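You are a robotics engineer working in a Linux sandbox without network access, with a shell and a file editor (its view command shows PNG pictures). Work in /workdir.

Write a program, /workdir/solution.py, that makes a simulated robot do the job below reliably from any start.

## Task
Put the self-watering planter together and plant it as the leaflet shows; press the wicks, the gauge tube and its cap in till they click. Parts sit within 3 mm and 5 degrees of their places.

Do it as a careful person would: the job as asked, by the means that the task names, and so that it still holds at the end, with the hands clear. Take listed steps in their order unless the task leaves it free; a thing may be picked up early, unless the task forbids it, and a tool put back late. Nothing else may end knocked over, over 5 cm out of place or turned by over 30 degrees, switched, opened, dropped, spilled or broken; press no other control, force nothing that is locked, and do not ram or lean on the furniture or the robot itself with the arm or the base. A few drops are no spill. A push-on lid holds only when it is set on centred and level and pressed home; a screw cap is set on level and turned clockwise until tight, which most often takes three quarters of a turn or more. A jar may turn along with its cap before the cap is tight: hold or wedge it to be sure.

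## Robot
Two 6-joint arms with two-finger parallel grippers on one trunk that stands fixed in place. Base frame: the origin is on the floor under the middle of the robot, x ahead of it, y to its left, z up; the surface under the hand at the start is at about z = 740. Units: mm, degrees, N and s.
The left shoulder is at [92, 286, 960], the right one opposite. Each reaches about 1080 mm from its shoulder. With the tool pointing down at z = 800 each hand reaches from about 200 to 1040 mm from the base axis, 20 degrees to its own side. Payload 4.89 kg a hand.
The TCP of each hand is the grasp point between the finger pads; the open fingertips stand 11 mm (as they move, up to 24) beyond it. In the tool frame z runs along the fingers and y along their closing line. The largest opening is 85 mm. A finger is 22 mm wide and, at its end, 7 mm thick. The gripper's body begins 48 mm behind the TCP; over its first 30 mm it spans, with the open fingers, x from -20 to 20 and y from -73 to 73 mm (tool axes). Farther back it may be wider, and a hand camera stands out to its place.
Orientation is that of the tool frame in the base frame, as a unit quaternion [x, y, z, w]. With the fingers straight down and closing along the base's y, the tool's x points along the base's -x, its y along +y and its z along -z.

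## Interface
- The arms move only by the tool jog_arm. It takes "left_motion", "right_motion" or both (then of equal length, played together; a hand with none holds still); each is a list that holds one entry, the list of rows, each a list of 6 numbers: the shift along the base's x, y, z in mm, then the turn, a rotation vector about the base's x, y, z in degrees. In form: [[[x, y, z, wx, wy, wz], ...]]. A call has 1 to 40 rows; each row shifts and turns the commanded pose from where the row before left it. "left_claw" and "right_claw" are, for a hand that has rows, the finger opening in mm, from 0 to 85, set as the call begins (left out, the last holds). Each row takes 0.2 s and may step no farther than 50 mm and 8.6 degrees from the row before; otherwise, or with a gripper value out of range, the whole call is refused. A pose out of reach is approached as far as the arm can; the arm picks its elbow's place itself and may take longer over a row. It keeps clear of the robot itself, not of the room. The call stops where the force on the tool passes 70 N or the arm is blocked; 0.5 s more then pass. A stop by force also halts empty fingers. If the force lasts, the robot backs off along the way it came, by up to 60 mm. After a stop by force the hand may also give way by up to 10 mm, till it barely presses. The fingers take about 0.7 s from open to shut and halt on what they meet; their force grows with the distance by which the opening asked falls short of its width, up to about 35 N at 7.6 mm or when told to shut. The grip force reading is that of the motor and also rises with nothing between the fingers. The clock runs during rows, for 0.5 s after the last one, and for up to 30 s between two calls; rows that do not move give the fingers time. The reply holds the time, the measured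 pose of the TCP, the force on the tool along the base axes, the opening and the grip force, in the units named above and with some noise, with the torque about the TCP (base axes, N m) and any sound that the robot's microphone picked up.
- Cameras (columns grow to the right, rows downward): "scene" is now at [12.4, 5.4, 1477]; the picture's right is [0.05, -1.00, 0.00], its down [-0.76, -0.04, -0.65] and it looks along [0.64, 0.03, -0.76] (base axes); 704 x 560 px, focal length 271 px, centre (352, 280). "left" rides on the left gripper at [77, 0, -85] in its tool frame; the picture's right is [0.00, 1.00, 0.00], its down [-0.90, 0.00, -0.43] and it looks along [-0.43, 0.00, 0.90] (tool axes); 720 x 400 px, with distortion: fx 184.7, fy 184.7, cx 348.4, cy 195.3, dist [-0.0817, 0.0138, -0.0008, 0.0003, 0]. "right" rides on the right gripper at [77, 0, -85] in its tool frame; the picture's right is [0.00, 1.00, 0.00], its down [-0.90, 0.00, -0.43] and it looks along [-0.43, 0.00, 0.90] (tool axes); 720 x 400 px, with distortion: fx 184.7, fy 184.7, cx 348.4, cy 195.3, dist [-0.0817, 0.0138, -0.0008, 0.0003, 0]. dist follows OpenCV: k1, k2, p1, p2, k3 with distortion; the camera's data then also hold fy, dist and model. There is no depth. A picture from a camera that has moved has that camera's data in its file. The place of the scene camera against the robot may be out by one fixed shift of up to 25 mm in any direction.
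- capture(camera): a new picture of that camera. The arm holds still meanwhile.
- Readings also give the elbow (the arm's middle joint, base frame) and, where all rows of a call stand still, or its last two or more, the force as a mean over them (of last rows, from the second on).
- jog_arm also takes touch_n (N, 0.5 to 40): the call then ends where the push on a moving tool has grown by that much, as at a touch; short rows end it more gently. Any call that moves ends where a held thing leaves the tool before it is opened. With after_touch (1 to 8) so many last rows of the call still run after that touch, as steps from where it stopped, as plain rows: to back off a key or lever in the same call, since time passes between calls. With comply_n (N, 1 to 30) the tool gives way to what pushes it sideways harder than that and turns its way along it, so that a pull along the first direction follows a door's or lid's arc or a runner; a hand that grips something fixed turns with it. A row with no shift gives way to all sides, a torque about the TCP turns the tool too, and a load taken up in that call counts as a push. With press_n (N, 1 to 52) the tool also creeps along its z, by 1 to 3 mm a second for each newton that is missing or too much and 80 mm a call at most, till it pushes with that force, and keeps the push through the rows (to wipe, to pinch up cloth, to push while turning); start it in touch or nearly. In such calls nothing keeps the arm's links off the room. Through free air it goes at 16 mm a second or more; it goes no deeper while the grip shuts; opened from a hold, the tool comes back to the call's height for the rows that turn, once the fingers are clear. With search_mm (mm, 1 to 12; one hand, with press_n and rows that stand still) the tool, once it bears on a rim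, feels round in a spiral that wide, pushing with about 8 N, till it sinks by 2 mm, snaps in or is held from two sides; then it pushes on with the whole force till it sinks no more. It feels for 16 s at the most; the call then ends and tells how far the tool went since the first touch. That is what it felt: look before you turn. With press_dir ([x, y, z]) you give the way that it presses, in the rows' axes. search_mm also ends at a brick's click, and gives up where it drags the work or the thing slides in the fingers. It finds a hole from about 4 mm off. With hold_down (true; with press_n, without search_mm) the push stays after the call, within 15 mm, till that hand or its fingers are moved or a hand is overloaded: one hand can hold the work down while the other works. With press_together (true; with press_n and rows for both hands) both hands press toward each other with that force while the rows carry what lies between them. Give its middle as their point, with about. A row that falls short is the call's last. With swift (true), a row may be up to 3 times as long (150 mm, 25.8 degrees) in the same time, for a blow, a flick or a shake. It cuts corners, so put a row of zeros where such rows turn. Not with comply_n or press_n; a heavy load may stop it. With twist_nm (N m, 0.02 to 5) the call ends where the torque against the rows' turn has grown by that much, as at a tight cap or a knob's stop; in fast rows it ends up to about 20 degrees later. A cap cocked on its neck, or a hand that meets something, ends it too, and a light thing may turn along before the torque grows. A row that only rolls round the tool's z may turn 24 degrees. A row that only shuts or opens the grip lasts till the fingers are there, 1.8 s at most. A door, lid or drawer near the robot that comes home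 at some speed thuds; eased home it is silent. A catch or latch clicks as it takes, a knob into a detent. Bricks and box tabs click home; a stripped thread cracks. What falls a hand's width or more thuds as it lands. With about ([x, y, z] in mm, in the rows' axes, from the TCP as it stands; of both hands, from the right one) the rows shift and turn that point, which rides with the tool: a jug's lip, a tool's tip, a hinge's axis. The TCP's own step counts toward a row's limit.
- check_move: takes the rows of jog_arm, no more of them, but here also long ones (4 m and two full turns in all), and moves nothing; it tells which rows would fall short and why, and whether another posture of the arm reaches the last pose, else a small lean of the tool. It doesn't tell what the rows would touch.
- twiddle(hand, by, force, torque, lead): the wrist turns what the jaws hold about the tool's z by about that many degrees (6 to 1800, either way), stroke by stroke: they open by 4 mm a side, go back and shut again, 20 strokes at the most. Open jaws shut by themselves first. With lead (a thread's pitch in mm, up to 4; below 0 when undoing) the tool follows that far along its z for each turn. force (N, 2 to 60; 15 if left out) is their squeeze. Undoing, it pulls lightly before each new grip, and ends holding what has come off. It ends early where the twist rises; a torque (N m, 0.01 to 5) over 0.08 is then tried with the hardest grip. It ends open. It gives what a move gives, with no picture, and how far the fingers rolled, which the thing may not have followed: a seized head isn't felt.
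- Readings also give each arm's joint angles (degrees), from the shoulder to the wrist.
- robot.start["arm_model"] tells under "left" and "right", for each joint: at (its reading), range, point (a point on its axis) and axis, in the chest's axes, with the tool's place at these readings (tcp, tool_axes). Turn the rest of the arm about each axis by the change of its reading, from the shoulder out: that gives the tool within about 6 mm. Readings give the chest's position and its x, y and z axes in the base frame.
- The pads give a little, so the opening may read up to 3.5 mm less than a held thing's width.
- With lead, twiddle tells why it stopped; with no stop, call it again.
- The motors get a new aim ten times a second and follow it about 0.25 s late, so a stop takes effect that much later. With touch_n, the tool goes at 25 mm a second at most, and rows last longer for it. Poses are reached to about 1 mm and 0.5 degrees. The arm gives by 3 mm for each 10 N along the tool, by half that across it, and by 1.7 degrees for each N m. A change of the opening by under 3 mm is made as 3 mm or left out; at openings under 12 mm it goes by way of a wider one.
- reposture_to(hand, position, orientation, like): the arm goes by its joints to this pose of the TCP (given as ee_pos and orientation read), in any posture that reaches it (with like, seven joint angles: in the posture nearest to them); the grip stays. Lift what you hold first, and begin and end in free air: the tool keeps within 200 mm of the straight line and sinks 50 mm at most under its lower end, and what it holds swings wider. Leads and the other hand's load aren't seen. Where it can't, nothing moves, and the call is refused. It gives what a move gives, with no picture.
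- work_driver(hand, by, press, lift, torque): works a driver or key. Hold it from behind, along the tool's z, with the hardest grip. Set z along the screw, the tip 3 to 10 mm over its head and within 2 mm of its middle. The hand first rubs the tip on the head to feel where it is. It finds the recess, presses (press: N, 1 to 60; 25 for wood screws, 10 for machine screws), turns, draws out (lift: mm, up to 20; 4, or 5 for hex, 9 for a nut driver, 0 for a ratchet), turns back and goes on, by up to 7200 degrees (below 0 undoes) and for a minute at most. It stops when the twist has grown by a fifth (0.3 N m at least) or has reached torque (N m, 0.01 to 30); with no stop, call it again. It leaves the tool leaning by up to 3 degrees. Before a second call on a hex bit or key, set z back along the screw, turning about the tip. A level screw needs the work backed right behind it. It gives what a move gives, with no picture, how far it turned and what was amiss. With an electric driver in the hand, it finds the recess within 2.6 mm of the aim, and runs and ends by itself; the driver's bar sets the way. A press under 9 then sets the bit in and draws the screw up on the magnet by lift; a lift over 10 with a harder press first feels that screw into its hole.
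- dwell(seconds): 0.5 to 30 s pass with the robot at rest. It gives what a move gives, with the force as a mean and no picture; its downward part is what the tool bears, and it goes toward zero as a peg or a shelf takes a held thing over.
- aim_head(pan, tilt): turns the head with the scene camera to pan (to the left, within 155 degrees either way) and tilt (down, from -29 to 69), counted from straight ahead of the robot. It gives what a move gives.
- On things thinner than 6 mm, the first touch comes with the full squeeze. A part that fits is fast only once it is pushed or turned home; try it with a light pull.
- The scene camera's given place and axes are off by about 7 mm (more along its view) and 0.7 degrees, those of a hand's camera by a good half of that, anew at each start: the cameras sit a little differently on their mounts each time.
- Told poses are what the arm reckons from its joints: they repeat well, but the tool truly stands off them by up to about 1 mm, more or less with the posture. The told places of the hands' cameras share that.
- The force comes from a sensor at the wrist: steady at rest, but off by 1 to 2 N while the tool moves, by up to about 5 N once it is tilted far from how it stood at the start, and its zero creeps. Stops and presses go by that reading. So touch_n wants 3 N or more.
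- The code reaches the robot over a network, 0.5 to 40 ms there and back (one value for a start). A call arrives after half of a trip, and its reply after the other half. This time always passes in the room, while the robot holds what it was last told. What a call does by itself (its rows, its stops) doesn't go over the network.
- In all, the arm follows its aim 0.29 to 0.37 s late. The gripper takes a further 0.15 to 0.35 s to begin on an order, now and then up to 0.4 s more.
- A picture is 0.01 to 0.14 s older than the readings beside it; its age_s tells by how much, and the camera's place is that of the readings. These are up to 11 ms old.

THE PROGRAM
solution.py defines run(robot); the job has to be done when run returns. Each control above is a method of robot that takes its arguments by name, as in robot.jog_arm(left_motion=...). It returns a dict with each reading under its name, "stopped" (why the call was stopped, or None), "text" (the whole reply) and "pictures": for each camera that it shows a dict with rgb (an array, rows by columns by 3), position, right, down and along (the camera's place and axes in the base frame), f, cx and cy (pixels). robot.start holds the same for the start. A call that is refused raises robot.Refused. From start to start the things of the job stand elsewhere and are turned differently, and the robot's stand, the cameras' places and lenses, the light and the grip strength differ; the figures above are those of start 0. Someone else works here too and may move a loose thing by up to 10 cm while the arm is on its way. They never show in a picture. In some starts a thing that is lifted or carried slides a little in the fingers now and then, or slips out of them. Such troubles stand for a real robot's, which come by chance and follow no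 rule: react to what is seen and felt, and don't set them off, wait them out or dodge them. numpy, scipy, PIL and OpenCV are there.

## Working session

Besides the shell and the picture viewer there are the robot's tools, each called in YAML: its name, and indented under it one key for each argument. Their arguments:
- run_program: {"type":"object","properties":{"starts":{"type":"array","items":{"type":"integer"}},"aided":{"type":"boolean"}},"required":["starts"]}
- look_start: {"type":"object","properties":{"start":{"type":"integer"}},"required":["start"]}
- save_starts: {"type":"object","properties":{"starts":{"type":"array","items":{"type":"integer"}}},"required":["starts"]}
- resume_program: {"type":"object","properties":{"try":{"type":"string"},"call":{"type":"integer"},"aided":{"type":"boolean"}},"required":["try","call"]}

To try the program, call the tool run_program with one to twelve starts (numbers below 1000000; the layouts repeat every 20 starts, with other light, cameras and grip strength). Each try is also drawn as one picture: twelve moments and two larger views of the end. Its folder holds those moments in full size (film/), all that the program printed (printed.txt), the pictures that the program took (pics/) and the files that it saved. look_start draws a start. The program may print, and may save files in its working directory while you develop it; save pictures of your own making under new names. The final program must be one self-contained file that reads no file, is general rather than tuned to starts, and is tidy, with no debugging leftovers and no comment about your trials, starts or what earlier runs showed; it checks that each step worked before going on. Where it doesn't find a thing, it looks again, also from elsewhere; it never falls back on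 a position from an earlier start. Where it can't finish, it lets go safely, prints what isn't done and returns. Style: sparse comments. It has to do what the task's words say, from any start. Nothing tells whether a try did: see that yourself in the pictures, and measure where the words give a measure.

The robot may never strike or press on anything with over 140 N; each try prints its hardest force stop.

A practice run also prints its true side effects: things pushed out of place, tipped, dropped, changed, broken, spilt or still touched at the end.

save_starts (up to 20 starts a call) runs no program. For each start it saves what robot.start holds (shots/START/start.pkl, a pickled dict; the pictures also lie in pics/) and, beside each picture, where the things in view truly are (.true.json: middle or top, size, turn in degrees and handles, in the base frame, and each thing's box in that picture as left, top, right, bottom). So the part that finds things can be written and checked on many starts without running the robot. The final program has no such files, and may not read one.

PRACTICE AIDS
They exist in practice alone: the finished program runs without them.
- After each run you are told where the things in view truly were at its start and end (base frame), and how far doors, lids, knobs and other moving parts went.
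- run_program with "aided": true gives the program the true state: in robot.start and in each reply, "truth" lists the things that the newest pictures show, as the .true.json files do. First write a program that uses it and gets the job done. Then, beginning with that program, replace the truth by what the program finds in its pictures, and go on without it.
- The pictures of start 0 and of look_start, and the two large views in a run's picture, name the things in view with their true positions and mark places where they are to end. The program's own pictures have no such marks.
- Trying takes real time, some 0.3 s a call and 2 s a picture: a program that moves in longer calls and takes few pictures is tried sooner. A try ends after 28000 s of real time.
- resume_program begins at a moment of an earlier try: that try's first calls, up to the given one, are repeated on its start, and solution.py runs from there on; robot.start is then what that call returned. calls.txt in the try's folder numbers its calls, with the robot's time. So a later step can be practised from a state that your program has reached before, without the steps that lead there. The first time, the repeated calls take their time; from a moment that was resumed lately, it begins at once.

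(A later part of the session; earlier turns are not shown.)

```bash
cd /workdir && cat src/d_kinds.py src/e_scene.py
```

```text
# ---------------------------------------------------------------- the parts

(OTHER, BLUE, CREAM, GREY, MOSS, WOOD, CLAY, RED, YELLOW, BLACK, LEAF, PINK, PURPLE) = range(13)
PLANTS = ("green", "pink", "purple", "white")
STATIONS = (-138.0, -64.0, 10.0, 84.0)
GAUGE, ROW, RAIL = 150.0, 12.0, -40.0
WICK_HOLES = [(-50.0, y) for y in (-75.0, -25.0, 25.0, 75.0)]
LABEL_SLOTS = [(x, y) for x in (-40.0, 40.0) for y in (-22.0, 22.0)]


def colours(view):
    """Each pixel's colour class."""
    if "colours" not in view.layers:
        c = np.log(cv2.GaussianBlur(view.raw, (0, 0), 0.7) / view.white + 0.02)
        warm, green = c[..., 0] - c[..., 2], c[..., 1] - (c[..., 0] + c[..., 2]) / 2
        light = np.exp(c.mean(2))
        rules = [(RED, (warm > 0.92) & (green < -0.2) & (light > 0.4)),
                 (YELLOW, (warm > 0.85) & (green > 0.15)),
                 (LEAF, green > 0.3),
                 (PINK, (green < -0.22) & (warm > 0.55)),
                 (PURPLE, green < -0.22),
                 (CLAY, (warm > 0.95) & (light > 0.35)),
                 (WOOD, (warm > 0.6) & (light > 0.35)),
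                 (MOSS, (green > 0.1) & (light > 0.25)),
                 (BLUE, (warm < 0.14) & (light > 0.33)),
                 (BLACK, light < 0.5),
                 (CREAM, (warm > 0.26) & (light > 0.85)),
                 (GREY, light > 0)]
        view.layers["colours"] = np.select([r for _, r in rules], [n for n, _ in rules]).astype(np.uint8)
    return view.layers["colours"]


def patch(length, width, z, x=0.0, y=0.0):
    xs, ys = (np.linspace(-s / 2, s / 2, int(s / 3) + 1) for s in (length, width))
    return box(xs + x, ys + y, [z])


def border(length, width, z, x=0.0, y=0.0):
    corners = oblong(length, width, z, x, y)
    return trace(corners, np.roll(corners, -1, 0), 3)[0]


def slab(length, width, low, high, x=0.0, y=0.0):
    return np.vstack([oblong(length, width, z, x, y) for z in (low, high)])


def rod(radius, low, high, x=0.0, y=0.0):
    """A body for clearance: half sizes, middle, rounding of the upright edges."""
    return np.array([radius, radius, (high - low) / 2]), np.array([x, y, (high + low) / 2]), radius


def brick(length, width, low, high, x=0.0, y=0.0):
    return np.array([length, width, high - low]) / 2, np.array([x, y, (high + low) / 2]), 0.0


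class Kind:
    """edges are matched in pictures; marks (colours, points, weight) find it in a plan.
    Other things can come to lie on it at the height floor."""

    def __init__(self, name, edges, bodies, marks=(), yaws=(0,), stiffness=LEVEL, least=0.5, floor=None):
        self.name, self.edges, self.bodies, self.marks = name, edges, bodies, marks
        self.yaws, self.stiffness, self.least, self.floor = yaws, stiffness, least, floor
        self.upright, self.rest, self.rests, self.slope = self, Pose(), [self], None
        corners = np.vstack([middle + half * s for half, middle, _ in bodies for s in (-1, 1)])
        self.cloud = np.vstack([
            turned_solid((r, m[2] - h[2]), (r, m[2] + h[2]), x=m[0], y=m[1])[::2] if r
            else m + box(*np.outer(h, (-1, 1))) for h, m, r in bodies])
        self.radius = np.linalg.norm(self.cloud[:, :2], axis=1).max()
        self.height = corners[:, 2].max()


def fallen(kind, rest, edges, body, marks, yaws=range(0, 360, 10), **options):
    """A kind as it lies after a fall; rest is its upright frame in the new one."""
    other = Kind(kind.name, [Placed(part, rest) for part in edges], [body], marks, yaws, **options)
    other.upright, other.rest = kind, rest
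    kind.rests.append(other)
    return other


def tipped(angle, x, z):
    return Pose([x, 0, z], spin([0, angle, 0]))


def board(name, length, width, height, x, extra=()):
    woody = (WOOD, CLAY)
    return Kind(name, [Face(oblong(length, width, height, x), WARM, 0.3, only=False), *extra],
                [brick(length, width, 0, height, x)],
                [(woody, patch(length - 8, width - 8, height, x), 1.0),
                 (woody, border(length + 16, width + 16, height, x), -1.0),
                 ((BLUE,), border(length + 30, width + 30, 0, x), 0.4)], range(0, 360, 6),
                least=0.65, floor=height)


HOLES = [(26.7, x) for x in STATIONS] + [(12.3, GAUGE)]
RIM = [Face(oblong(382, 116, 75), LIGHT, 0.3)]
SOCKET_SIZES = [(11.6, x) for x in STATIONS] + [(17, GAUGE)]
SOCKETS = [Face(ring(r, 19, x, ROW, 20), LIGHT, 0.3, only=True) for r, x in SOCKET_SIZES]
TROUGH = Kind(
    "trough", RIM + [Face(oblong(368.7, 102.7, 74)[::-1], LIGHT, 0.3, only=True)] + SOCKETS,
    [brick(382, 13, 0, 66, 0, s * 51.5) for s in (-1, 1)] + [brick(13, 116, 0, 66, s * 184.5) for s in (-1, 1)]
    + [brick(382, 7, 0, 75, 0, s * 54.5) for s in (-1, 1)] + [brick(7, 116, 0, 75, s * 187.5) for s in (-1, 1)]
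    + [brick(382, 116, 0, 8)] + [rod(r, 0, 19, x, ROW) for r, x in SOCKET_SIZES],
    [((CREAM,), border(374, 108, 75), 1.0), ((CREAM,), border(404, 138, 75), -0.7),
     ((BLUE,), border(420, 154, 0), 0.4)], range(0, 180, 4), least=0.7, floor=8)

PLATE = np.array([p for p in patch(356, 90, 8) if all(np.hypot(p[0] - x, p[1] - ROW) > r + 3 for r, x in HOLES)])
DECK_HOLES = [Face(ring(r, 8, x, ROW)[::-1], GREEN, 0.2, only=False) for r, x in HOLES]
DECK_SLOTS = [Face(oblong(15, 5, 25, x, RAIL)[::-1], LIGHT, 0.15, spacing=1.6) for x in STATIONS]
DECK = Kind(
    "deck", [Face(oblong(366.3, 100.4, 8), GREEN, 0.2, only=False)] + DECK_HOLES + DECK_SLOTS,
    [brick(366, 100, 0, 8), brick(346, 14, 0, 25, 0, RAIL)],
    [((MOSS,), PLATE, 1.2), ((MOSS,), np.vstack([ring(r * 0.6, 8, x, ROW) for r, x in HOLES]), -0.7),
     ((MOSS,), border(380, 114, 8), -0.5)], range(0, 360, 3), least=0.55, floor=8)

RACK = board("parts rack", 96, 190, 19.3, -25)
RACK.marks += [((YELLOW,), ring(7, 33, 0, 60), 0.6)]
LABEL_RACK = board("label rack", 152, 84, 20.5, 0)
LABEL_RACK.marks += [((LEAF, PINK, PURPLE), np.vstack([patch(40, 0, 38, x, y) for x, y in LABEL_SLOTS]), 0.8)]
LABEL_RACK.yaws = range(0, 180, 6)

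SHEET = np.array([[0, -210, 5], [150, -210, 265], [150, 210, 265], [0, 210, 5]], float)
LEAFLET = Kind(
    "leaflet", [Lines(SHEET, np.roll(SHEET, -1, 0), (1.0, 0.0, -0.5), 0.3, 8.0)],
    [brick(200, 422, 0, 267, 98)],
    [(shades, patch(0, width, 5 + x * 260 / 150, x + dx, y), weight / 3)
     for x in (4, 50, 100) for shades, width, dx, y, weight in (
         ((CREAM,), 400, 0, 0, 1.5), ((CREAM,), 15, 0, 228, -0.5), ((CREAM,), 15, 0, -228, -0.5))]
    + [((CREAM,), patch(0, 400, 0, -12), -0.7)], range(-30, 31, 5), least=0.75)
LEAFLET.slope = np.array([-0.866, 0.0, 0.5])

BASKET_SHAPE, SOOT = turned_solid((21.3, 0), (29.3, 33), (29.3, 44)), (0.4, 0.0, -1.0)
BASKET = Kind(
    "basket", [Solid(BASKET_SHAPE, SOOT, 0.12, (32, 45))],
    [rod(25, 0, 33), rod(29.5, 33, 44)],
    [((BLACK,), ring(26, 44), 0.6), ((BLACK,), ring(17, 10), 0.5), ((BLACK,), ring(36, 44), -0.4),
     ((LEAF, PINK, PURPLE, MOSS), ring(9, 80), -0.8), ((BLUE,), ring(42, 0), 0.3)], stiffness=ROUND, least=0.68)
LYING_BASKET = fallen(
    BASKET, tipped(75.5, -21, 20.6), [Solid(BASKET_SHAPE, SOOT, 0.12)], brick(58, 59, 0, 60),
    [((BLACK, GREY), patch(32, 36, 26), 0.5), ((BLACK, GREY), patch(4, 52, 29, 15), 0.5),
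     ((BLACK,), np.vstack([patch(0, 44, 22, -29), patch(10, 0, 22, -17, 30), patch(10, 0, 22, -17, -30)]), -0.4),
     ((LEAF, PINK, PURPLE), patch(20, 20, 24, 42), -0.8), ((BLUE,), ring(48, 10), 0.3)], least=0.85)
UPTURNED_BASKET = fallen(
    BASKET, tipped(180, 0, 44), [Solid(BASKET_SHAPE, SOOT, 0.12)], rod(29.5, 0, 44),
    [((BLACK, GREY), ring(17, 44), 0.5), ((BLACK, GREY), ring(26, 6), 0.5), ((BLACK,), ring(36, 6), -0.4),
     ((LEAF, PINK, PURPLE, MOSS), ring(9, 80), -0.8), ((BLUE,), ring(42, 0), 0.3)], (0,), stiffness=ROUND, least=0.85)

BALL = Solid(turned_solid((17.5, 0), (21.4, 40), (21.4, 52)), (0.0, -0.3, -0.7), 0.2, (-1, 51))
SEEDLING = Kind(
    "seedling", [BALL], [rod(22, 0, 52), rod(23, 52, 86), rod(17, 86, 100)],
    [((BLUE,), ring(11, 12), -0.4), ((BLUE,), ring(11, 80), -0.5), ((BLACK,), ring(14, 35), 0.5),
     ((LEAF, PINK, PURPLE, MOSS), ring(11, 72), 0.7), ((BLUE,), ring(36, 0), 0.3), ((BLUE,), ring(36, 60), 0.3)],
    stiffness=ROUND, least=0.85)
LYING_SEEDLING = fallen(
    SEEDLING, tipped(85, -50, 17.5), [Solid(BALL.cloud, BALL.mix, 0.2)], brick(102, 45, 0, 47),
    [((BLACK, GREY, WOOD), patch(46, 28, 20, -24), 0.8), ((LEAF, PINK, PURPLE, MOSS), patch(24, 20, 23, 24), 0.4),
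     ((BLACK, GREY, WOOD), np.vstack([patch(0, 44, 20, -56), patch(30, 0, 20, -24, 28), patch(30, 0, 20, -24, -28)]), -0.6),
     ((BLUE,), border(124, 70, 10), 0.3)], least=0.8)

WICK_SHAPE = turned_solid((5, 0), (6, 1.5), (6, 31), (3.4, 38))
WICK = Kind("wick", [Solid(WICK_SHAPE, ORANGE, 0.25, spacing=1.0)], [rod(6, 0, 38)],
            [((CLAY, WOOD), ring(2, z), 0.5) for z in (8, 32)] + [((CLAY, WOOD), ring(20, 20), -1.0)],
            stiffness=ROUND, least=0.7)
LYING_WICK = fallen(
    WICK, tipped(90, -19, 6), [Solid(WICK_SHAPE, ORANGE, 0.3, spacing=1.0)], brick(38, 12, 0, 12),
    [((CLAY, WOOD), patch(28, 4, 6), 1.0), ((CLAY, WOOD), border(54, 28, 6), -1.0),
     ((BLUE,), border(56, 30, 0), 0.3)], range(0, 180, 15), least=0.55)

TUBE = Kind("gauge tube", [Solid(turned_solid((11.3, 0), (11.3, 114)), LIGHT, 0.12, (-1, 25))], [rod(11.5, 0, 114)],
            stiffness=ROUND)
REDNESS = (1.0, -1.0, 0.0)
FLOAT = Kind("float", [Solid(turned_solid((5.7, 89), (5.7, 105), (3.5, 108)), REDNESS, 0.3, spacing=1.0),
                       Solid(turned_solid((2.3, 35), (2.3, 89)), REDNESS, 0.3, (42, 80))],
             [rod(7.7, 0, 108)], [((RED, PINK), ring(2, 100), 0.7), ((RED, PINK), ring(0, 65), 0.3)], stiffness=ROUND)
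LYING_FLOAT = fallen(
    FLOAT, tipped(91, -54, 7.7), FLOAT.edges, brick(108, 15.4, 0, 15.4),
    [((RED, PINK), patch(12, 4, 6, 44), 0.6), ((RED, PINK), patch(46, 0, 7, 8), 0.6),
     ((RED, PINK), border(120, 24, 7), -1.0), ((CREAM, GREY), patch(26, 6, 8, -36), 0.3)], range(0, 360, 5), least=0.8)
CAP = Kind("cap", [Solid(turned_solid((15.3, 0), (15.3, 14)), (0.0, 0.8, -1.0), 0.2)], [rod(15.3, 0, 14)],
           [((YELLOW,), ring(9, 14), 1.0), ((YELLOW,), ring(20, 14), -1.0)], stiffness=ROUND)

PAINT = {"green": (LEAF, MOSS), "pink": (PINK,), "purple": (PURPLE,), "white": (GREY, CREAM)}
TINTS = dict(zip(PLANTS, ((-0.7, 1.0, -0.3), (0.5, -1.0, 0.5), (0.3, -1.0, 0.7), (0.0, 0.3, 0.7))))
PLAQUE = slab(56, 4, 16, 44)
LABELS = {colour: Kind("label", [Solid(PLAQUE, mix, 0.2, (16.5, 45))], [brick(56, 5, 16, 44), brick(14, 4, 0, 16)])
          for colour, mix in TINTS.items()}
FLAT_LABELS = [fallen(
    LABELS[colour], Pose([-22, 0, 2], [[0, 0, 1], [1, 0, 0], [0, 1, 0]]), [Solid(PLAQUE, mix, 0.2)], brick(44, 56, 0, 4),
    [(PAINT[colour], border(20, 48, 4, 8), 1.0), (PAINT[colour], patch(8, 6, 4, -14), 0.3),
     (PAINT[colour], border(56, 68, 4), -0.7)], least=0.85)
    for colour, mix in {**TINTS, "green": (-0.3, 1.0, -0.7), "white": (0.6, 0.4, 0.0)}.items()]


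class Seat:
    """Where a part goes on its base. It is let go at drop above that, which it enters at entry and
    has reached within play. A part that is in place shows its badge: shades, on one of the sets of points."""

    def __init__(self, base, y, z, entry, play, badge=None, drop=0.0, snaps=False):
        self.base, self.y, self.z, self.entry, self.play = base, y, z, entry, play
        self.badge, self.drop, self.snaps = badge, drop, snaps

    def at(self, x):
        return Pose([x, self.y, self.z + self.drop])


SEATS = {
    WICK: Seat(TROUGH, ROW, 8, 11, 7, ((CLAY, WOOD), ring(2, 36)), snaps=True),
    DECK: Seat(TROUGH, 0, 66, 9, 2.5, ((MOSS,), PLATE)),
    TUBE: Seat(TROUGH, ROW, 8, 66, 7.5, snaps=True),
    FLOAT: Seat(TROUGH, ROW, 8, 94, 6, ((RED, PINK, CLAY), ring(3, 105)), drop=20),
    CAP: Seat(TROUGH, ROW, 111.3, 11, 6, ((YELLOW,), ring(9, 14)), snaps=True),
    BASKET: Seat(DECK, ROW, -23, 31, 9, ((BLACK,), ring(27, 44))),
    SEEDLING: Seat(DECK, ROW, -18.3, 39, 10, ((LEAF, MOSS, PINK, PURPLE), ring(7, 72), ring(18, 62))),
    **{kind: Seat(DECK, RAIL, 11, 9.5, 4.5, (PAINT[colour], patch(44, 0, 39)), drop=4.5)
       for colour, kind in LABELS.items()}}


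class Thing:
    def __init__(self, kind, pose, colour="", on=None):
        self.kind, self.pose, self.colour, self.on = kind, pose, colour, on
        self.lost = self.fitted = False
        self.loose = on is None or kind is CAP

    def __str__(self):
        return f"{self.colour} {self.kind.name}".strip()

    @property
    def root(self):
        return self.on.root if self.on else self

    def distance(self, points):
        """How far each point is from the thing; below 0 inside it."""
        local = self.pose.inv()(points)
        best = np.inf
        for half, middle, rounding in self.kind.bodies:
            q = abs(local - middle) - half
            flat_q = q[..., :2] + rounding
            side = np.linalg.norm(np.maximum(flat_q, 0), axis=-1) + np.minimum(flat_q.max(-1), 0) - rounding
            outside = np.hypot(np.maximum(side, 0), np.maximum(q[..., 2], 0))
            best = np.minimum(best, outside + np.minimum(np.maximum(side, q[..., 2]), 0))
        return best if self.kind.slope is None else np.maximum(best, local @ self.kind.slope - 5)


def showing(views, points, shades):
    """The share of the points' sightings that have one of the colours."""
    hits = total = 0.0
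    for view in views:
        pixels, ray = view.project(points), points - view.lens.p
        weight = view.sees(pixels) * (ray @ view.lens.z > 20) / np.sum(ray * ray, 1) ** 2
        hits += weight @ np.isin(view.sample(colours(view), pixels, True), shades)
        total += weight.sum()
    return hits / total if total else 0.0


class Plan:
    """Colour votes of several views, on level grids over a part of the table."""

    CELL = 3.0

    def __init__(self, views, low=(200, -640), high=(1240, 700)):
        self.views = views
        self.xs, self.ys = (np.arange(a, b, self.CELL) for a, b in zip(low, high))
        self.levels = {}

    def share(self, shades, z):
        if z not in self.levels:
            grid = np.stack(np.meshgrid(self.xs, self.ys, [TABLE + z], indexing="ij"), -1)[:, :, 0]
            votes = np.zeros((13,) + grid.shape[:2], np.float32)
            votes[OTHER] = 1e-3
            rows, columns = np.indices(grid.shape[:2])
            for view in self.views:
                pixels, ray = view.project(grid), grid - view.lens.p
                weight = np.maximum(-unit(ray)[..., 2], 0) ** 4 * view.sees(pixels)
                weight *= (ray @ view.lens.z > 20) * (abs(view.plain(grid)).max(-1) < 2.5)
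                votes[view.sample(colours(view), pixels, True), rows, columns] += weight
            self.levels[z] = (votes / votes.sum(0)).astype(np.float16)
        return self.levels[z][list(shades)].sum(0, dtype=np.float32)

    def search(self, kind, low, high, floor=0.0):
        """Likely poses of a kind of thing between two corners, the best first."""
        half = int(max(np.linalg.norm(points[:, :2], axis=1).max() for _, points, _ in kind.marks) / self.CELL) + 2
        maps = [self.share(shades, round(floor + points[0, 2], 1)) for shades, points, _ in kind.marks]
        scores = np.zeros((len(kind.yaws),) + maps[0].shape, np.float32)
        for score, yaw in zip(scores, kind.yaws):
            for share, (_, points, weight) in zip(maps, kind.marks):
                cells = (flat(0, 0, yaw)(points)[:, :2] / self.CELL).round().astype(int) + half
                kernel = np.zeros((2 * half + 1,) * 2, np.float32)
                np.add.at(kernel, tuple(cells.T), weight / len(cells))
                score += cv2.filter2D(share, -1, kernel, borderType=cv2.BORDER_CONSTANT)
        best = scores.max(0) * np.outer(*((a > l) & (a < h) for a, l, h in zip((self.xs, self.ys), low, high)))
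        while best.max() > kind.least:
            i, j = np.unravel_index(best.argmax(), best.shape)
            cv2.circle(best, (int(j), int(i)), int(max(kind.radius, 16) / self.CELL), 0, -1)
            yield flat(self.xs[i], self.ys[j], kind.yaws[scores[:, i, j].argmax()], TABLE + floor)


# ---------------------------------------------------------------- what stands where

LEAVES = {"green": ((LEAF,), 85), "pink": ((PINK,), 95), "purple": ((PURPLE,), 80), "white": ((GREY, CREAM), 95)}
WANTED = ((LEAFLET, 1), (TROUGH, 1), (DECK, 1), (RACK, 1), (LABEL_RACK, 1), (SEEDLING, 4), (BASKET, 4))


def near(views, pose, count):
    return sorted(views, key=lambda v: np.linalg.norm(v.lens.p - pose.p))[:count]


def half_turn(pose):
    return pose * flat(0, 0, 180, 0)


def mismatch(parts, pose, views):
    rows = np.vstack([measure(parts, pose, view, 3) for view in views])
    return np.mean(1 - rows[:, 1] * np.exp(-(rows[:, 0] / 0.8) ** 2)) if len(rows) else 1.0


def misfit(kind, pose, views):
    """Lower where the outline and the colours agree better with the pictures."""
    views = near(views, pose, 4)
    colour = sum(weight * showing(views, pose(points), shades) for shades, points, weight in kind.marks)
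    return mismatch(kind.edges, pose, views) - colour / sum(max(weight, 0) for _, _, weight in kind.marks)


def refine(kind, guess, views):
    """Fits a thing to the pictures, turned several ways where a plan can't tell which."""
    views = near(views, guess, 12 if kind.radius > 80 else 4)
    step = {TROUGH: 180, LYING_WICK: 180, LYING_BASKET: 30}.get(kind, 360)
    fits = [fit(kind.edges, guess * flat(0, 0, yaw, 0), views, kind.stiffness) for yaw in range(0, 360, step)]
    pose, quality = min(fits, key=lambda f: mismatch(SOCKETS if kind is TROUGH else kind.edges, f[0], views))
    if kind is LABEL_RACK and pose.R[1, 0] > 0:
        pose = half_turn(pose)
    return pose, quality


def taper(pose, view):
    """How much more a lying wick, seen from over its middle, narrows at its +x end than at the other."""
    xs, ys = np.arange(-24, 24.1, 0.25), np.arange(-9, 9.1, 0.25)
    tint = view.sample(view.layer(ORANGE), view.project(pose(box(xs, ys, [6])))).reshape(len(xs), -1)
    table, clay = np.median(tint[:, [0, -1]]), np.median(tint[abs(xs) < 10][:, abs(ys) < 2])
    widths = np.clip((tint - table) / max(clay - table, 0.1) * 5 - 2, 0, 1).sum(1) / 4
    body = widths[np.argmax(widths > 3):len(xs) - np.argmax(widths[::-1] > 3)]
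    if not 140 < len(body) < 180:
        return 0.0
    first, last = (end[28:44].mean() - end[4:20].mean() for end in (body, body[::-1]))
    return last - first


def foliage(views, pose, colour):
    shades, z = LEAVES[colour]
    return showing(views, pose(np.vstack([ring(r, z, count=12) for r in (4, 9)])), shades)


class Scene:
    def __init__(self):
        self.things = []
        self.low, self.high = np.array([200.0, -560.0]), np.array([1100.0, 660.0])

    def all(self, *kinds):
        return [t for t in self.things if t.kind in kinds]

    def one(self, kind):
        return self.all(kind)[0]

    def add(self, kind, pose, colour="", on=None):
        self.things.append(Thing(kind, pose, colour, on))

    def shift(self, thing, pose):
        """Gives a thing a new pose; what rests on it goes along."""
        for other in self.things:
            if other.on is thing:
                self.shift(other, pose * thing.pose.inv() * other.pose)
        thing.pose = pose

    def find_table(self, views):
        plan = Plan(views)
        blue = plan.share((BLUE,), 0) > 0.5
        for i, axis in enumerate((plan.xs, plan.ys)):
            across = blue.sum(1 - i) * Plan.CELL
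            runs = np.split(np.arange(len(axis)), np.flatnonzero(across < 30))
            wide = [axis[k] for k in max(runs, key=len) if across[k] > 250]
            if len(wide) > 100:
                self.low[i], self.high[i] = wide[0], wide[-1]

    def sightings(self, kind, plan, skip=(), base=None):
        """Poses of things of a kind that stand free on the table, or on a base, and are not known yet."""
        floor = base.pose.p[2] - TABLE + base.kind.floor if base else 0.0
        for guess in plan.search(kind, self.low, self.high, floor):
            free = all(t.distance(guess.p + UP * 5) > 4.5 for t in self.things if t not in skip and not t.lost)
            if free and (base is None or base.distance(guess.p - UP) < 0):
                pose, quality = refine(kind, guess, plan.views)
                if quality > 0.28 and apart(pose, guess) < 15:
                    yield pose

    def recognise(self, thing, plan, skip):
        """The kind, pose and base that best explain where a missing thing is, or None."""
        small = thing.kind.radius < 70
        bases = [None] + [t for t in self.things if small and t.kind.floor and apart(t.pose, thing.pose) < 450]
        found = []
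        for kind in (k for k in thing.kind.upright.rests if k.marks):
            for base in bases:
                for pose in islice(self.sightings(kind, plan, skip, base), 4):
                    coloured = kind.upright is SEEDLING and thing.colour != "white"
                    if not coloured or foliage(plan.views, pose * kind.rest, thing.colour) > 0.1:
                        found.append((misfit(kind, pose, plan.views), kind, pose, base))
                        note("~ candidate", found[-1][0], kind.upright.rests.index(kind), pose.p, pose.yaw, base)  #DBG
        return min(found, key=lambda f: f[0])[1:] if found else None

    def read(self, views):
        """Finds every part anew; returns the names of those that are missing."""
        self.things = []
        self.find_table(views)
        plan = Plan(views, self.low - 120, self.high + 120)
        for kind, count in WANTED:
            for _, pose in zip(range(count), self.sightings(kind, plan)):
                self.add(kind, pose)
        missing = [kind.name for kind, count in WANTED if len(self.all(kind)) < count]
        if missing:
            return missing
        self.read_racks(views)
        for _, pose in zip(range(4 - len(self.all(WICK))), self.sightings(LYING_WICK, plan)):
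            self.add(LYING_WICK, pose)
        seedlings = self.all(SEEDLING)
        scores = [[foliage(views, s.pose, c) for c in PLANTS] for s in seedlings]
        for seedling, index in zip(seedlings, linear_sum_assignment(scores, maximize=True)[1]):
            seedling.colour = PLANTS[index]
        return ["wick"] * (4 - len(self.all(WICK, LYING_WICK)))

    def read_racks(self, views):
        rack, stand = self.one(RACK), self.one(LABEL_RACK)
        for kind, place in ((TUBE, (0, -60, 5)), (FLOAT, (0, 0, 5)), (CAP, (0, 60, 19.3))):
            self.add(kind, rack.pose * Pose(place), on=rack)
        for x, y in WICK_HOLES:
            clay = showing(views, rack.pose(ring(2, 37, x, y, 8)), (CLAY,))
            if clay - showing(views, rack.pose(ring(3, 19, x, y, 8)), (BLACK,)) > 0.15:
                self.add(WICK, rack.pose * Pose([x, y, 5]), on=rack)
        places = [stand.pose * Pose([x, y, 7]) for x, y in LABEL_SLOTS]
        scores = [[showing(views, p(patch(44, 0, 39)), PAINT[c]) for c in PLANTS] for p in places]
        for place, index in zip(places, linear_sum_assignment(scores, maximize=True)[1]):
            self.add(LABELS[PLANTS[index]], place, PLANTS[index], stand)

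    def presence(self, thing, view):
        """How well a picture bears a thing out; 1 if it isn't in plain view."""
        corners = thing.pose(thing.kind.cloud[::len(thing.kind.cloud) // 17 + 1])
        offset = view.lens.p - corners
        distance = np.linalg.norm(offset, axis=1).min()
        if distance > 230 + 2.5 * min(thing.kind.radius, 60) or np.mean(view.sees(view.project(corners))) < 0.7:
            return 1.0
        if np.median(np.linalg.norm(view.plain(corners), axis=1)) > 1.5:
            return 1.0
        rays = corners + np.linspace(0.05, 0.8, 16)[:, None, None] * offset
        if any(np.mean(t.distance(rays).min(0) < 2) > 0.2 for t in self.things if t.root is not thing):
            return 1.0
        rows = measure(thing.kind.edges, thing.pose, view, 3.5)
        return rows[:, 1].mean() if len(rows) > 20 else 1.0

    def clearance(self, balls, skip=(), enough=40.0):
        """The least distance from balls (x, y, z, radius) to the things and the walls."""
        points, radii = balls[:, :3], balls[:, 3]
        best = min(enough, (self.high[0] + 35 - points[:, 0] - radii).min(),
                   (points[:, 1] - radii - self.low[1] + 35).min(), (points[:, 2] - radii - TABLE).min() * 20)
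        for thing in self.things:
            if thing not in skip and not thing.lost:
                offset = points - thing.pose.p
                size = np.hypot(thing.kind.radius, thing.kind.height)
                close = (offset[:, 2] - radii < best + (thing.kind.height if thing.pose.R[2, 2] > 0.999 else size))
                close &= np.hypot(offset[:, 0], offset[:, 1]) - radii < size + best
                if close.any():
                    best = min(best, (thing.distance(points[close]) - radii[close]).min())
        return best
```

```bash
cd /workdir && cat src/f_arm.py src/g_plan.py
```

```text
# ---------------------------------------------------------------- the arms

def lattice(corners, spacing=9.0):
    """Points that fill a block given by its eight corners."""
    block = corners.reshape(2, 2, 2, 3)
    for axis in range(3):
        first, last = np.moveaxis(block, axis, 0)
        count = int(np.ceil(np.linalg.norm(last - first, axis=-1).max() / spacing)) + 1
        block = np.moveaxis(np.linspace(first, last, count), 0, axis)
    return block.reshape(-1, 3)


@lru_cache(None)
def tool_balls(gap):
    """The gripper, its camera and the flange as balls (x, y, z, radius) in the tool frame."""
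    parts = gripper_parts(gap) + [box((-20, 20), (-44, 44), (-100, -80))]
    points = np.vstack([lattice(part) for part in parts]
                       + [ring(25, -82, count=16)] + [ring(38, z) for z in (-80, -90, -100)])
    big = [[0, 0, z, 40] for z in (-115, -140, -165, -190)] + [[42, 0, -125, 28]]
    big += [[80, y, z, 27] for y in (-10, 10) for z in (-94, -115)]
    return np.vstack([np.c_[points, np.zeros(len(points))], big])


class Posture:
    """How an arm stands for a tool pose; sign is 1 for the left arm and -1 for the right."""

    def __init__(self, sign, tool):
        base = np.array([60.0, 420.0 * sign, 960.0])
        wrist = tool.p - 242 * tool.z
        out = max(np.hypot(*(wrist - base)[:2]), 135)
        self.heading = np.degrees(np.arctan2(*(wrist - base)[1::-1]) + sign * np.arcsin(134 / out))
        lateral = heading(self.heading + 90)
        axis = unit(np.cross(tool.z, lateral))
        bend = wrist - 100 * axis
        knuckle = bend + sign * 134 * lateral
        self.span = np.linalg.norm(knuckle - base)
        self.roll = np.degrees(np.arctan2(-axis @ tool.R[:, 1], -axis @ tool.R[:, 0]))
        self.ok = out > 230 and 240 < self.span < 810 and abs(self.roll) < 171 and abs(tool.z @ lateral) < 0.87
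        forward = (knuckle - base) / self.span
        along = min((self.span ** 2 + 425 ** 2 - 392 ** 2) / (2 * self.span), 425)
        elbow = base + forward * along + np.cross(forward, lateral) * np.sqrt(425 ** 2 - along ** 2)
        links = [(wrist + 20 * tool.z, wrist - 25 * tool.z, 2, 52), (wrist, bend - 25 * axis, 4, 52),
                 (bend, knuckle + sign * 20 * lateral, 4, 52), (knuckle, elbow, 8, 48),
                 (elbow, elbow - sign * 150 * lateral, 3, 70)]
        self.balls = np.vstack([np.c_[np.linspace(a, b, n), np.full(n, r + 5.0)] for a, b, n, r in links])


def lean_and_yaw(pose):
    lean = swing(-UP, pose.z)
    return lean, Pose(R=spin(-lean) @ pose.R @ DOWN.as_matrix().T).yaw


def glide(sign, a, b, stride, level=False):
    """Poses from a to b in even steps, turning the way round that the wrist allows.
    With level, the lean turns along, so that what is held stays upright."""
    (lean_a, yaw_a), (lean_b, yaw_b) = lean_and_yaw(a), lean_and_yaw(b)
    first, last = Posture(sign, a), Posture(sign, b)
    expected = last.roll - first.roll + last.heading - first.heading
    swept = expected + wrap(yaw_b - yaw_a - expected)
    change = spin([0, 0, -swept * level]) @ lean_b - lean_a
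    count = int(max(np.linalg.norm(b.p - a.p) / stride, np.hypot(swept, np.linalg.norm(change)) / 7.5)) + 1
    return [tool_pose(a.p + (b.p - a.p) * t, yaw_a + swept * t, spin([0, 0, swept * t * level]) @ (lean_a + change * t))
            for t in np.arange(1, count + 1) / count]


class Hand:
    def __init__(self, robot, side):
        self.robot, self.side = robot, side
        self.sign = 1 if side == "left" else -1
        self.mount, self.white = LENS, 1.0
        self.load = self.hold = self.manner = None
        self.clicked = False
        self.read(robot.start)
        self.claw = 85.0
        self.home = tool_pose([340, 380 if side == "left" else -330, 1090])

    def read(self, reply):
        key = self.side + "_"
        self.pose = Pose(reply[key + "ee_pos"], Rot.from_quat(reply[key + "orientation"]).as_matrix())
        self.gap, self.squeeze = reply[key + "finger_gap"], reply[key + "gripper_force"]
        self.force = np.array(reply.get(key + "mean force", reply[key + "wrist_force"]), float)
        self.text = reply.get("text", "")
        self.clicked |= any(word in self.text for word in ("snap", "click"))

    def send(self, rows, **options):
        reply = self.robot.jog_arm(**{self.side + "_motion": [rows]}, **options)
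        self.read(reply)
        return reply

    def mean_squeeze(self, count):
        return np.mean([self.send([STILL])[self.side + "_gripper_force"] for _ in range(count)])

    @property
    def gentle(self):
        return self.load is not None and self.manner.gentle

    def holds(self):
        if "left the tool" in self.text:
            return False
        if self.gentle:
            return self.squeeze > 0.35 or self.mean_squeeze(10) > 0.16
        return self.gap > self.claw + 1

    def jog(self, poses, claw=None, still=2, **options):
        """Goes through the poses; tells whether a touch ended the move."""
        path = [self.pose, *poses]
        rows = [[float(v) for v in np.r_[b.p - a.p, turn_between(a, b)]] for a, b in zip(path, path[1:])]
        rows += [STILL] * still
        if claw is not None:
            self.claw = options[self.side + "_claw"] = float(np.clip(claw, 0, 85))
        size = 8 if self.gentle else 40
        for start in range(0, len(rows), size):
            reply = self.send(rows[start:start + size], **options)
            options.pop(self.side + "_claw", None)
            trace_call(self, path[-1], reply, options)  #DBG
            if self.load and not self.holds():
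                thing, self.load = self.load, None
                thing.pose, thing.lost = self.pose * self.hold, True
                raise Trouble(f"the {thing} slipped out of the fingers")
            if reply["stopped"] and "as was asked" in reply["stopped"]:
                return True
            if reply["stopped"] or "out of reach" in reply["text"]:
                raise Trouble(f"the {self.side} hand stopped: {reply['stopped'] or 'out of reach'}")
        return False

    def go(self, goal, stride=20.0, **options):
        return self.jog(glide(self.sign, self.pose, goal, stride), **options)

    def lift(self, by, stride, **options):
        return self.go(self.pose.raised(by), stride, **options)

    def grip(self, claw):
        self.jog([], claw, still=4 + int(abs(claw - self.gap) / 20))

    def cradle(self, widest):
        """Shuts the fingers a little more each time, till they just bear a soft thing narrower than widest."""
        for claw in np.arange(widest, widest - 8, -0.25):
            self.grip(claw + 3.5)
            self.grip(claw)
            if self.squeeze > 0.25 and self.mean_squeeze(4) > 0.45:
                if self.gap > widest - 0.2:
                    note("  too wide", claw, self.gap)  #DBG
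                    break
                self.lift(8, 2)
                borne = self.mean_squeeze(5)
                note("  cradle", claw, self.gap, borne)  #DBG
                if borne > 0.45:
                    return True
                self.lift(-8, 2)
        return False

    def picture(self):
        return self.robot.capture(camera=self.side)["pictures"][self.side]

    def view(self, picture, pose):
        view = View(picture, pose * self.mount, max(self.gap - 0.4, 0), self.white)
        view.hide_gripper(pose)
        trace_view(self, picture, pose)  #DBG
        return view

    def look(self):
        return self.view(self.picture(), self.pose)

    def balls(self, pose, gap=None, cargo=None):
        tool = tool_balls(round(self.claw if gap is None else gap))
        if cargo is not None:
            tool = np.vstack([tool, np.c_[cargo, np.zeros(len(cargo))]])
        return np.vstack([np.c_[pose(tool[:, :3]), tool[:, 3]], Posture(self.sign, pose).balls])


# ---------------------------------------------------------------- grasps and ways

AROUND = range(0, 360, 15)
LEANING = (0, 12, -12, 22, -22, 32, -32, 42, -42)


class Grip:
    """A way to hold a thing: the pads reach down to low and cross its axis bite above their tips.
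    Held so, it has to be let go at drop above its seat."""

    def __init__(self, width, low, bite, spare, claw=0.0, at=(0, 0), yaws=(0, 180), tilts=LEANING, cost=0.0,
                 gentle=False, drop=0.0):
        self.width, self.low, self.bite, self.spare = width, low, bite, spare
        self.claw, self.at, self.yaws, self.tilts, self.cost = claw, at, yaws, tilts, cost
        self.gentle, self.drop = gentle, drop

    def tool(self, yaw=0, tilt=0):
        """The tool's pose in the thing's frame."""
        aim = flat(0, 0, yaw, 0) * tool_pose([0, 0, 0], 0, [0, -tilt, 0])
        slant = np.radians(abs(tilt))
        crossing = np.r_[self.at, self.low + self.bite * np.cos(slant) + 11 * np.sin(slant)]
        shift = aim.R[:, 0] * np.sign(tilt) * min(abs(tilt) / 6, 6)
        return aim.moved(crossing - aim.z * (tip_reach(self.width) - self.bite) + shift * [1, 1, 0])


def spins(kind, pose):
    """The poses that are as good as the given one."""
    return [Pose(pose.p, spin([0, 0, yaw])) for yaw in AROUND] if kind.stiffness is ROUND else [pose]


class Planner:
    def __init__(self, scene, hands):
        self.scene, self.hands = scene, hands

    def other(self, hand):
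        return self.hands[hand is self.hands[0]]

    def room(self, hand, pose, gap=None, skip=(), cargo=None, enough=14.0, partner=None):
        """The least clearance of an arm at a pose, or -99 if it can't get there."""
        if not Posture(hand.sign, pose).ok:
            return -99.0
        balls = hand.balls(pose, gap, cargo)
        other = self.other(hand)
        mine, theirs = balls[balls[:, 3] > 0], other.balls(partner or other.home, 85)
        mine, theirs = (np.vstack([b[b[:, 3] > 0], np.r_[p([0, 0, -35]), 70]])
                        for b, p in ((mine, pose), (theirs, partner or other.home)))
        between = np.linalg.norm(mine[:, None, :3] - theirs[:, :3], axis=2) - mine[:, 3:] - theirs[:, 3]
        return min(self.scene.clearance(balls, skip, enough), between.min() - 10)

    def rate(self, hand, pose, gaps, skip, headroom=90, approach=()):
        """Higher where there is more room round the hand; far below 0 where it would touch."""
        if not Posture(hand.sign, pose.raised(headroom)).ok:
            return -99.0
        tight = min(self.room(hand, pose, gap, skip) for gap in gaps)
        if tight > 0 and pose.z[2] > -0.99:
            tight = min([tight] + [self.room(hand, pose.backed(d), gaps[-1], skip, enough=22) - 8 for d in approach])
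        room = self.room(hand, pose.raised(9), gaps[-1], skip) if 0 < tight < 14 else tight
        return room - 10 * max(1 - tight, 0) - abs(Posture(hand.sign, pose).roll) / 90

    def placing(self, hand, thing, grip, hold, goal):
        """The best of the goal's equal poses for a thing held so, with its rating. A label reads from both sides."""
        gaps, headroom = [grip.width + 7], max(SEATS[thing.kind].entry + 35, 70)
        goals = [(0, g) for g in spins(thing.kind, goal)] + [(40, half_turn(goal))] * (thing.kind in LABELS.values())
        return max(((self.rate(hand, g.raised(grip.drop) * hold.inv(), gaps, [thing], headroom) - cost, g)
                    for cost, g in goals), key=lambda r: r[0])

    def grasp(self, thing, grips, goal=None, hands=None, tried=()):
        """The best rating, hand, grip, pose of the thing, and tool pose in its frame.
        Closing lines that were tried in vain count for less."""
        best = (-np.inf,)
        poses = spins(thing.kind, thing.pose)
        ways = [(grip.cost + abs(tilt) / 4, grip, tilt) for grip in grips for tilt in grip.tilts]
        for cost, grip, tilt in sorted(ways, key=lambda w: w[0]):
            gaps = (grip.width, grip.width + grip.spare)
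            for hand in hands or self.hands:
                bonus = min(hand.sign * thing.pose.p[1] / 200, 0) - cost
                for yaw in grip.yaws if len(poses) == 1 else (0,):
                    if best[0] < 13 + bonus:
                        tool = grip.tool(yaw, tilt)
                        score, pose = max(((self.rate(hand, p * tool, gaps, [thing], approach=(50, 95))
                                            - sum(6 for line in tried if abs(line @ (p * tool).R[:, 1]) > 0.93), p)
                                           for p in poses), key=lambda r: r[0])
                        if goal and score + bonus > best[0]:
                            later = self.placing(hand, thing, grip, tool.inv(), goal)[0]
                            score = min(score, later) + 0.1 * (max(score, later) - 14)
                        best = max(best, (score + bonus, hand, grip, pose, tool), key=lambda o: o[0])
        return best

    def overhead(self, hand, point, lowest, gap, first_yaw=0):
        """Costs, hand and poses that put the camera straight over a point, as low as there is room."""
        for yaw in range(first_yaw, 360, 30):
            for height in (lowest, lowest + 25, lowest + 55, lowest + 85):
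                tool = tool_pose(point + UP * height, yaw)
                tool = tool.moved((tool.p - tool(hand.mount.p)) * [1, 1, 0])
                if all(self.room(hand, p, gap, enough=16) > 15 for p in (tool, tool.at_height(point[2] + 145))):
                    yield height + abs(Posture(hand.sign, tool).roll) / 10 - hand.sign * point[1] / 10, hand, tool
                    break

    def free_spot(self, hand, thing):
        """A pose on the table with much room round it, where the held thing can be laid down."""
        grid = box(np.arange(self.scene.low[0] + 90, 800, 15), np.arange(-250, 500, 15), [TABLE])
        room = np.min([t.distance(grid + UP * z) - z / 2 for t in self.scene.things if t is not thing
                       for z in (5, 40, 70)], 0)
        worth = np.minimum(room, 70) - abs(grid[:, 1] - 200 * hand.sign) / 60 - abs(grid[:, 0] - 550) / 30
        best = (0, None)
        for spot in grid[np.argsort(-worth)][:400:4]:
            for pose in (flat(*spot[:2], yaw) for yaw in AROUND):
                score = self.rate(hand, pose.raised(6) * hand.hold.inv(), [hand.gap + 12], [thing])
                best = max(best, (score, pose), key=lambda r: r[0])
            if best[0] > 9:
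                break
        if best[1] is None:
            raise Trouble("no free spot on the table")
        return best[1]

    def way(self, hand, goal, stride):
        """Poses that lead to the goal through free air."""
        start, load = hand.pose, hand.load
        cargo = hand.hold(load.kind.cloud) if load else None

        def room(pose):
            return self.room(hand, pose, None, [load], cargo, 25.0, self.other(hand).pose)

        def drawn_in(pose, by):
            inward = unit((np.array([60, 420 * hand.sign, 0]) - pose.p) * [1, 1, 0])
            return pose.moved(inward * by * (pose.p[0] > 600))

        first, last = room(start), room(goal)
        best = (-np.inf, None)
        top = max(start.p[2], goal.p[2])
        ways = [[]] + [[drawn_in(p, back).at_height(top + up) for p in (start, goal)]
                       for up, back in ((0, 0), (40, 0), (80, 0), (30, 60), (70, 80), (120, 60), (60, 170), (130, 170))]
        middle = Pose([560, 150 * hand.sign, 1040], start.R if hand.gentle else tool_pose([0, 0, 0]).R)
        ways += [[w[0], middle, w[1]] for w in ways[1:]]
        for stops in ways:
            stops = [start] + stops + [goal]
            path = [p for a, b in zip(stops, stops[1:]) for p in glide(hand.sign, a, b, 16, hand.gentle)]
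            slack = np.inf
            for pose in path:
                wanted = min(25, *(r - 2 + np.linalg.norm(pose.p - end.p) / 8 for r, end in ((first, start), (last, goal))))
                slack = min(slack, room(pose) - wanted)
                if slack <= best[0]:
                    break
            if slack > best[0]:
                best = (slack, stops)
            if slack >= 0:
                break
        if best[0] < -15 or last < -50:
            raise Trouble(f"no free way for the {hand.side} hand")
        stops = best[1]
        return [p for a, b in zip(stops, stops[1:]) for p in glide(hand.sign, a, b, stride, hand.gentle)]
```

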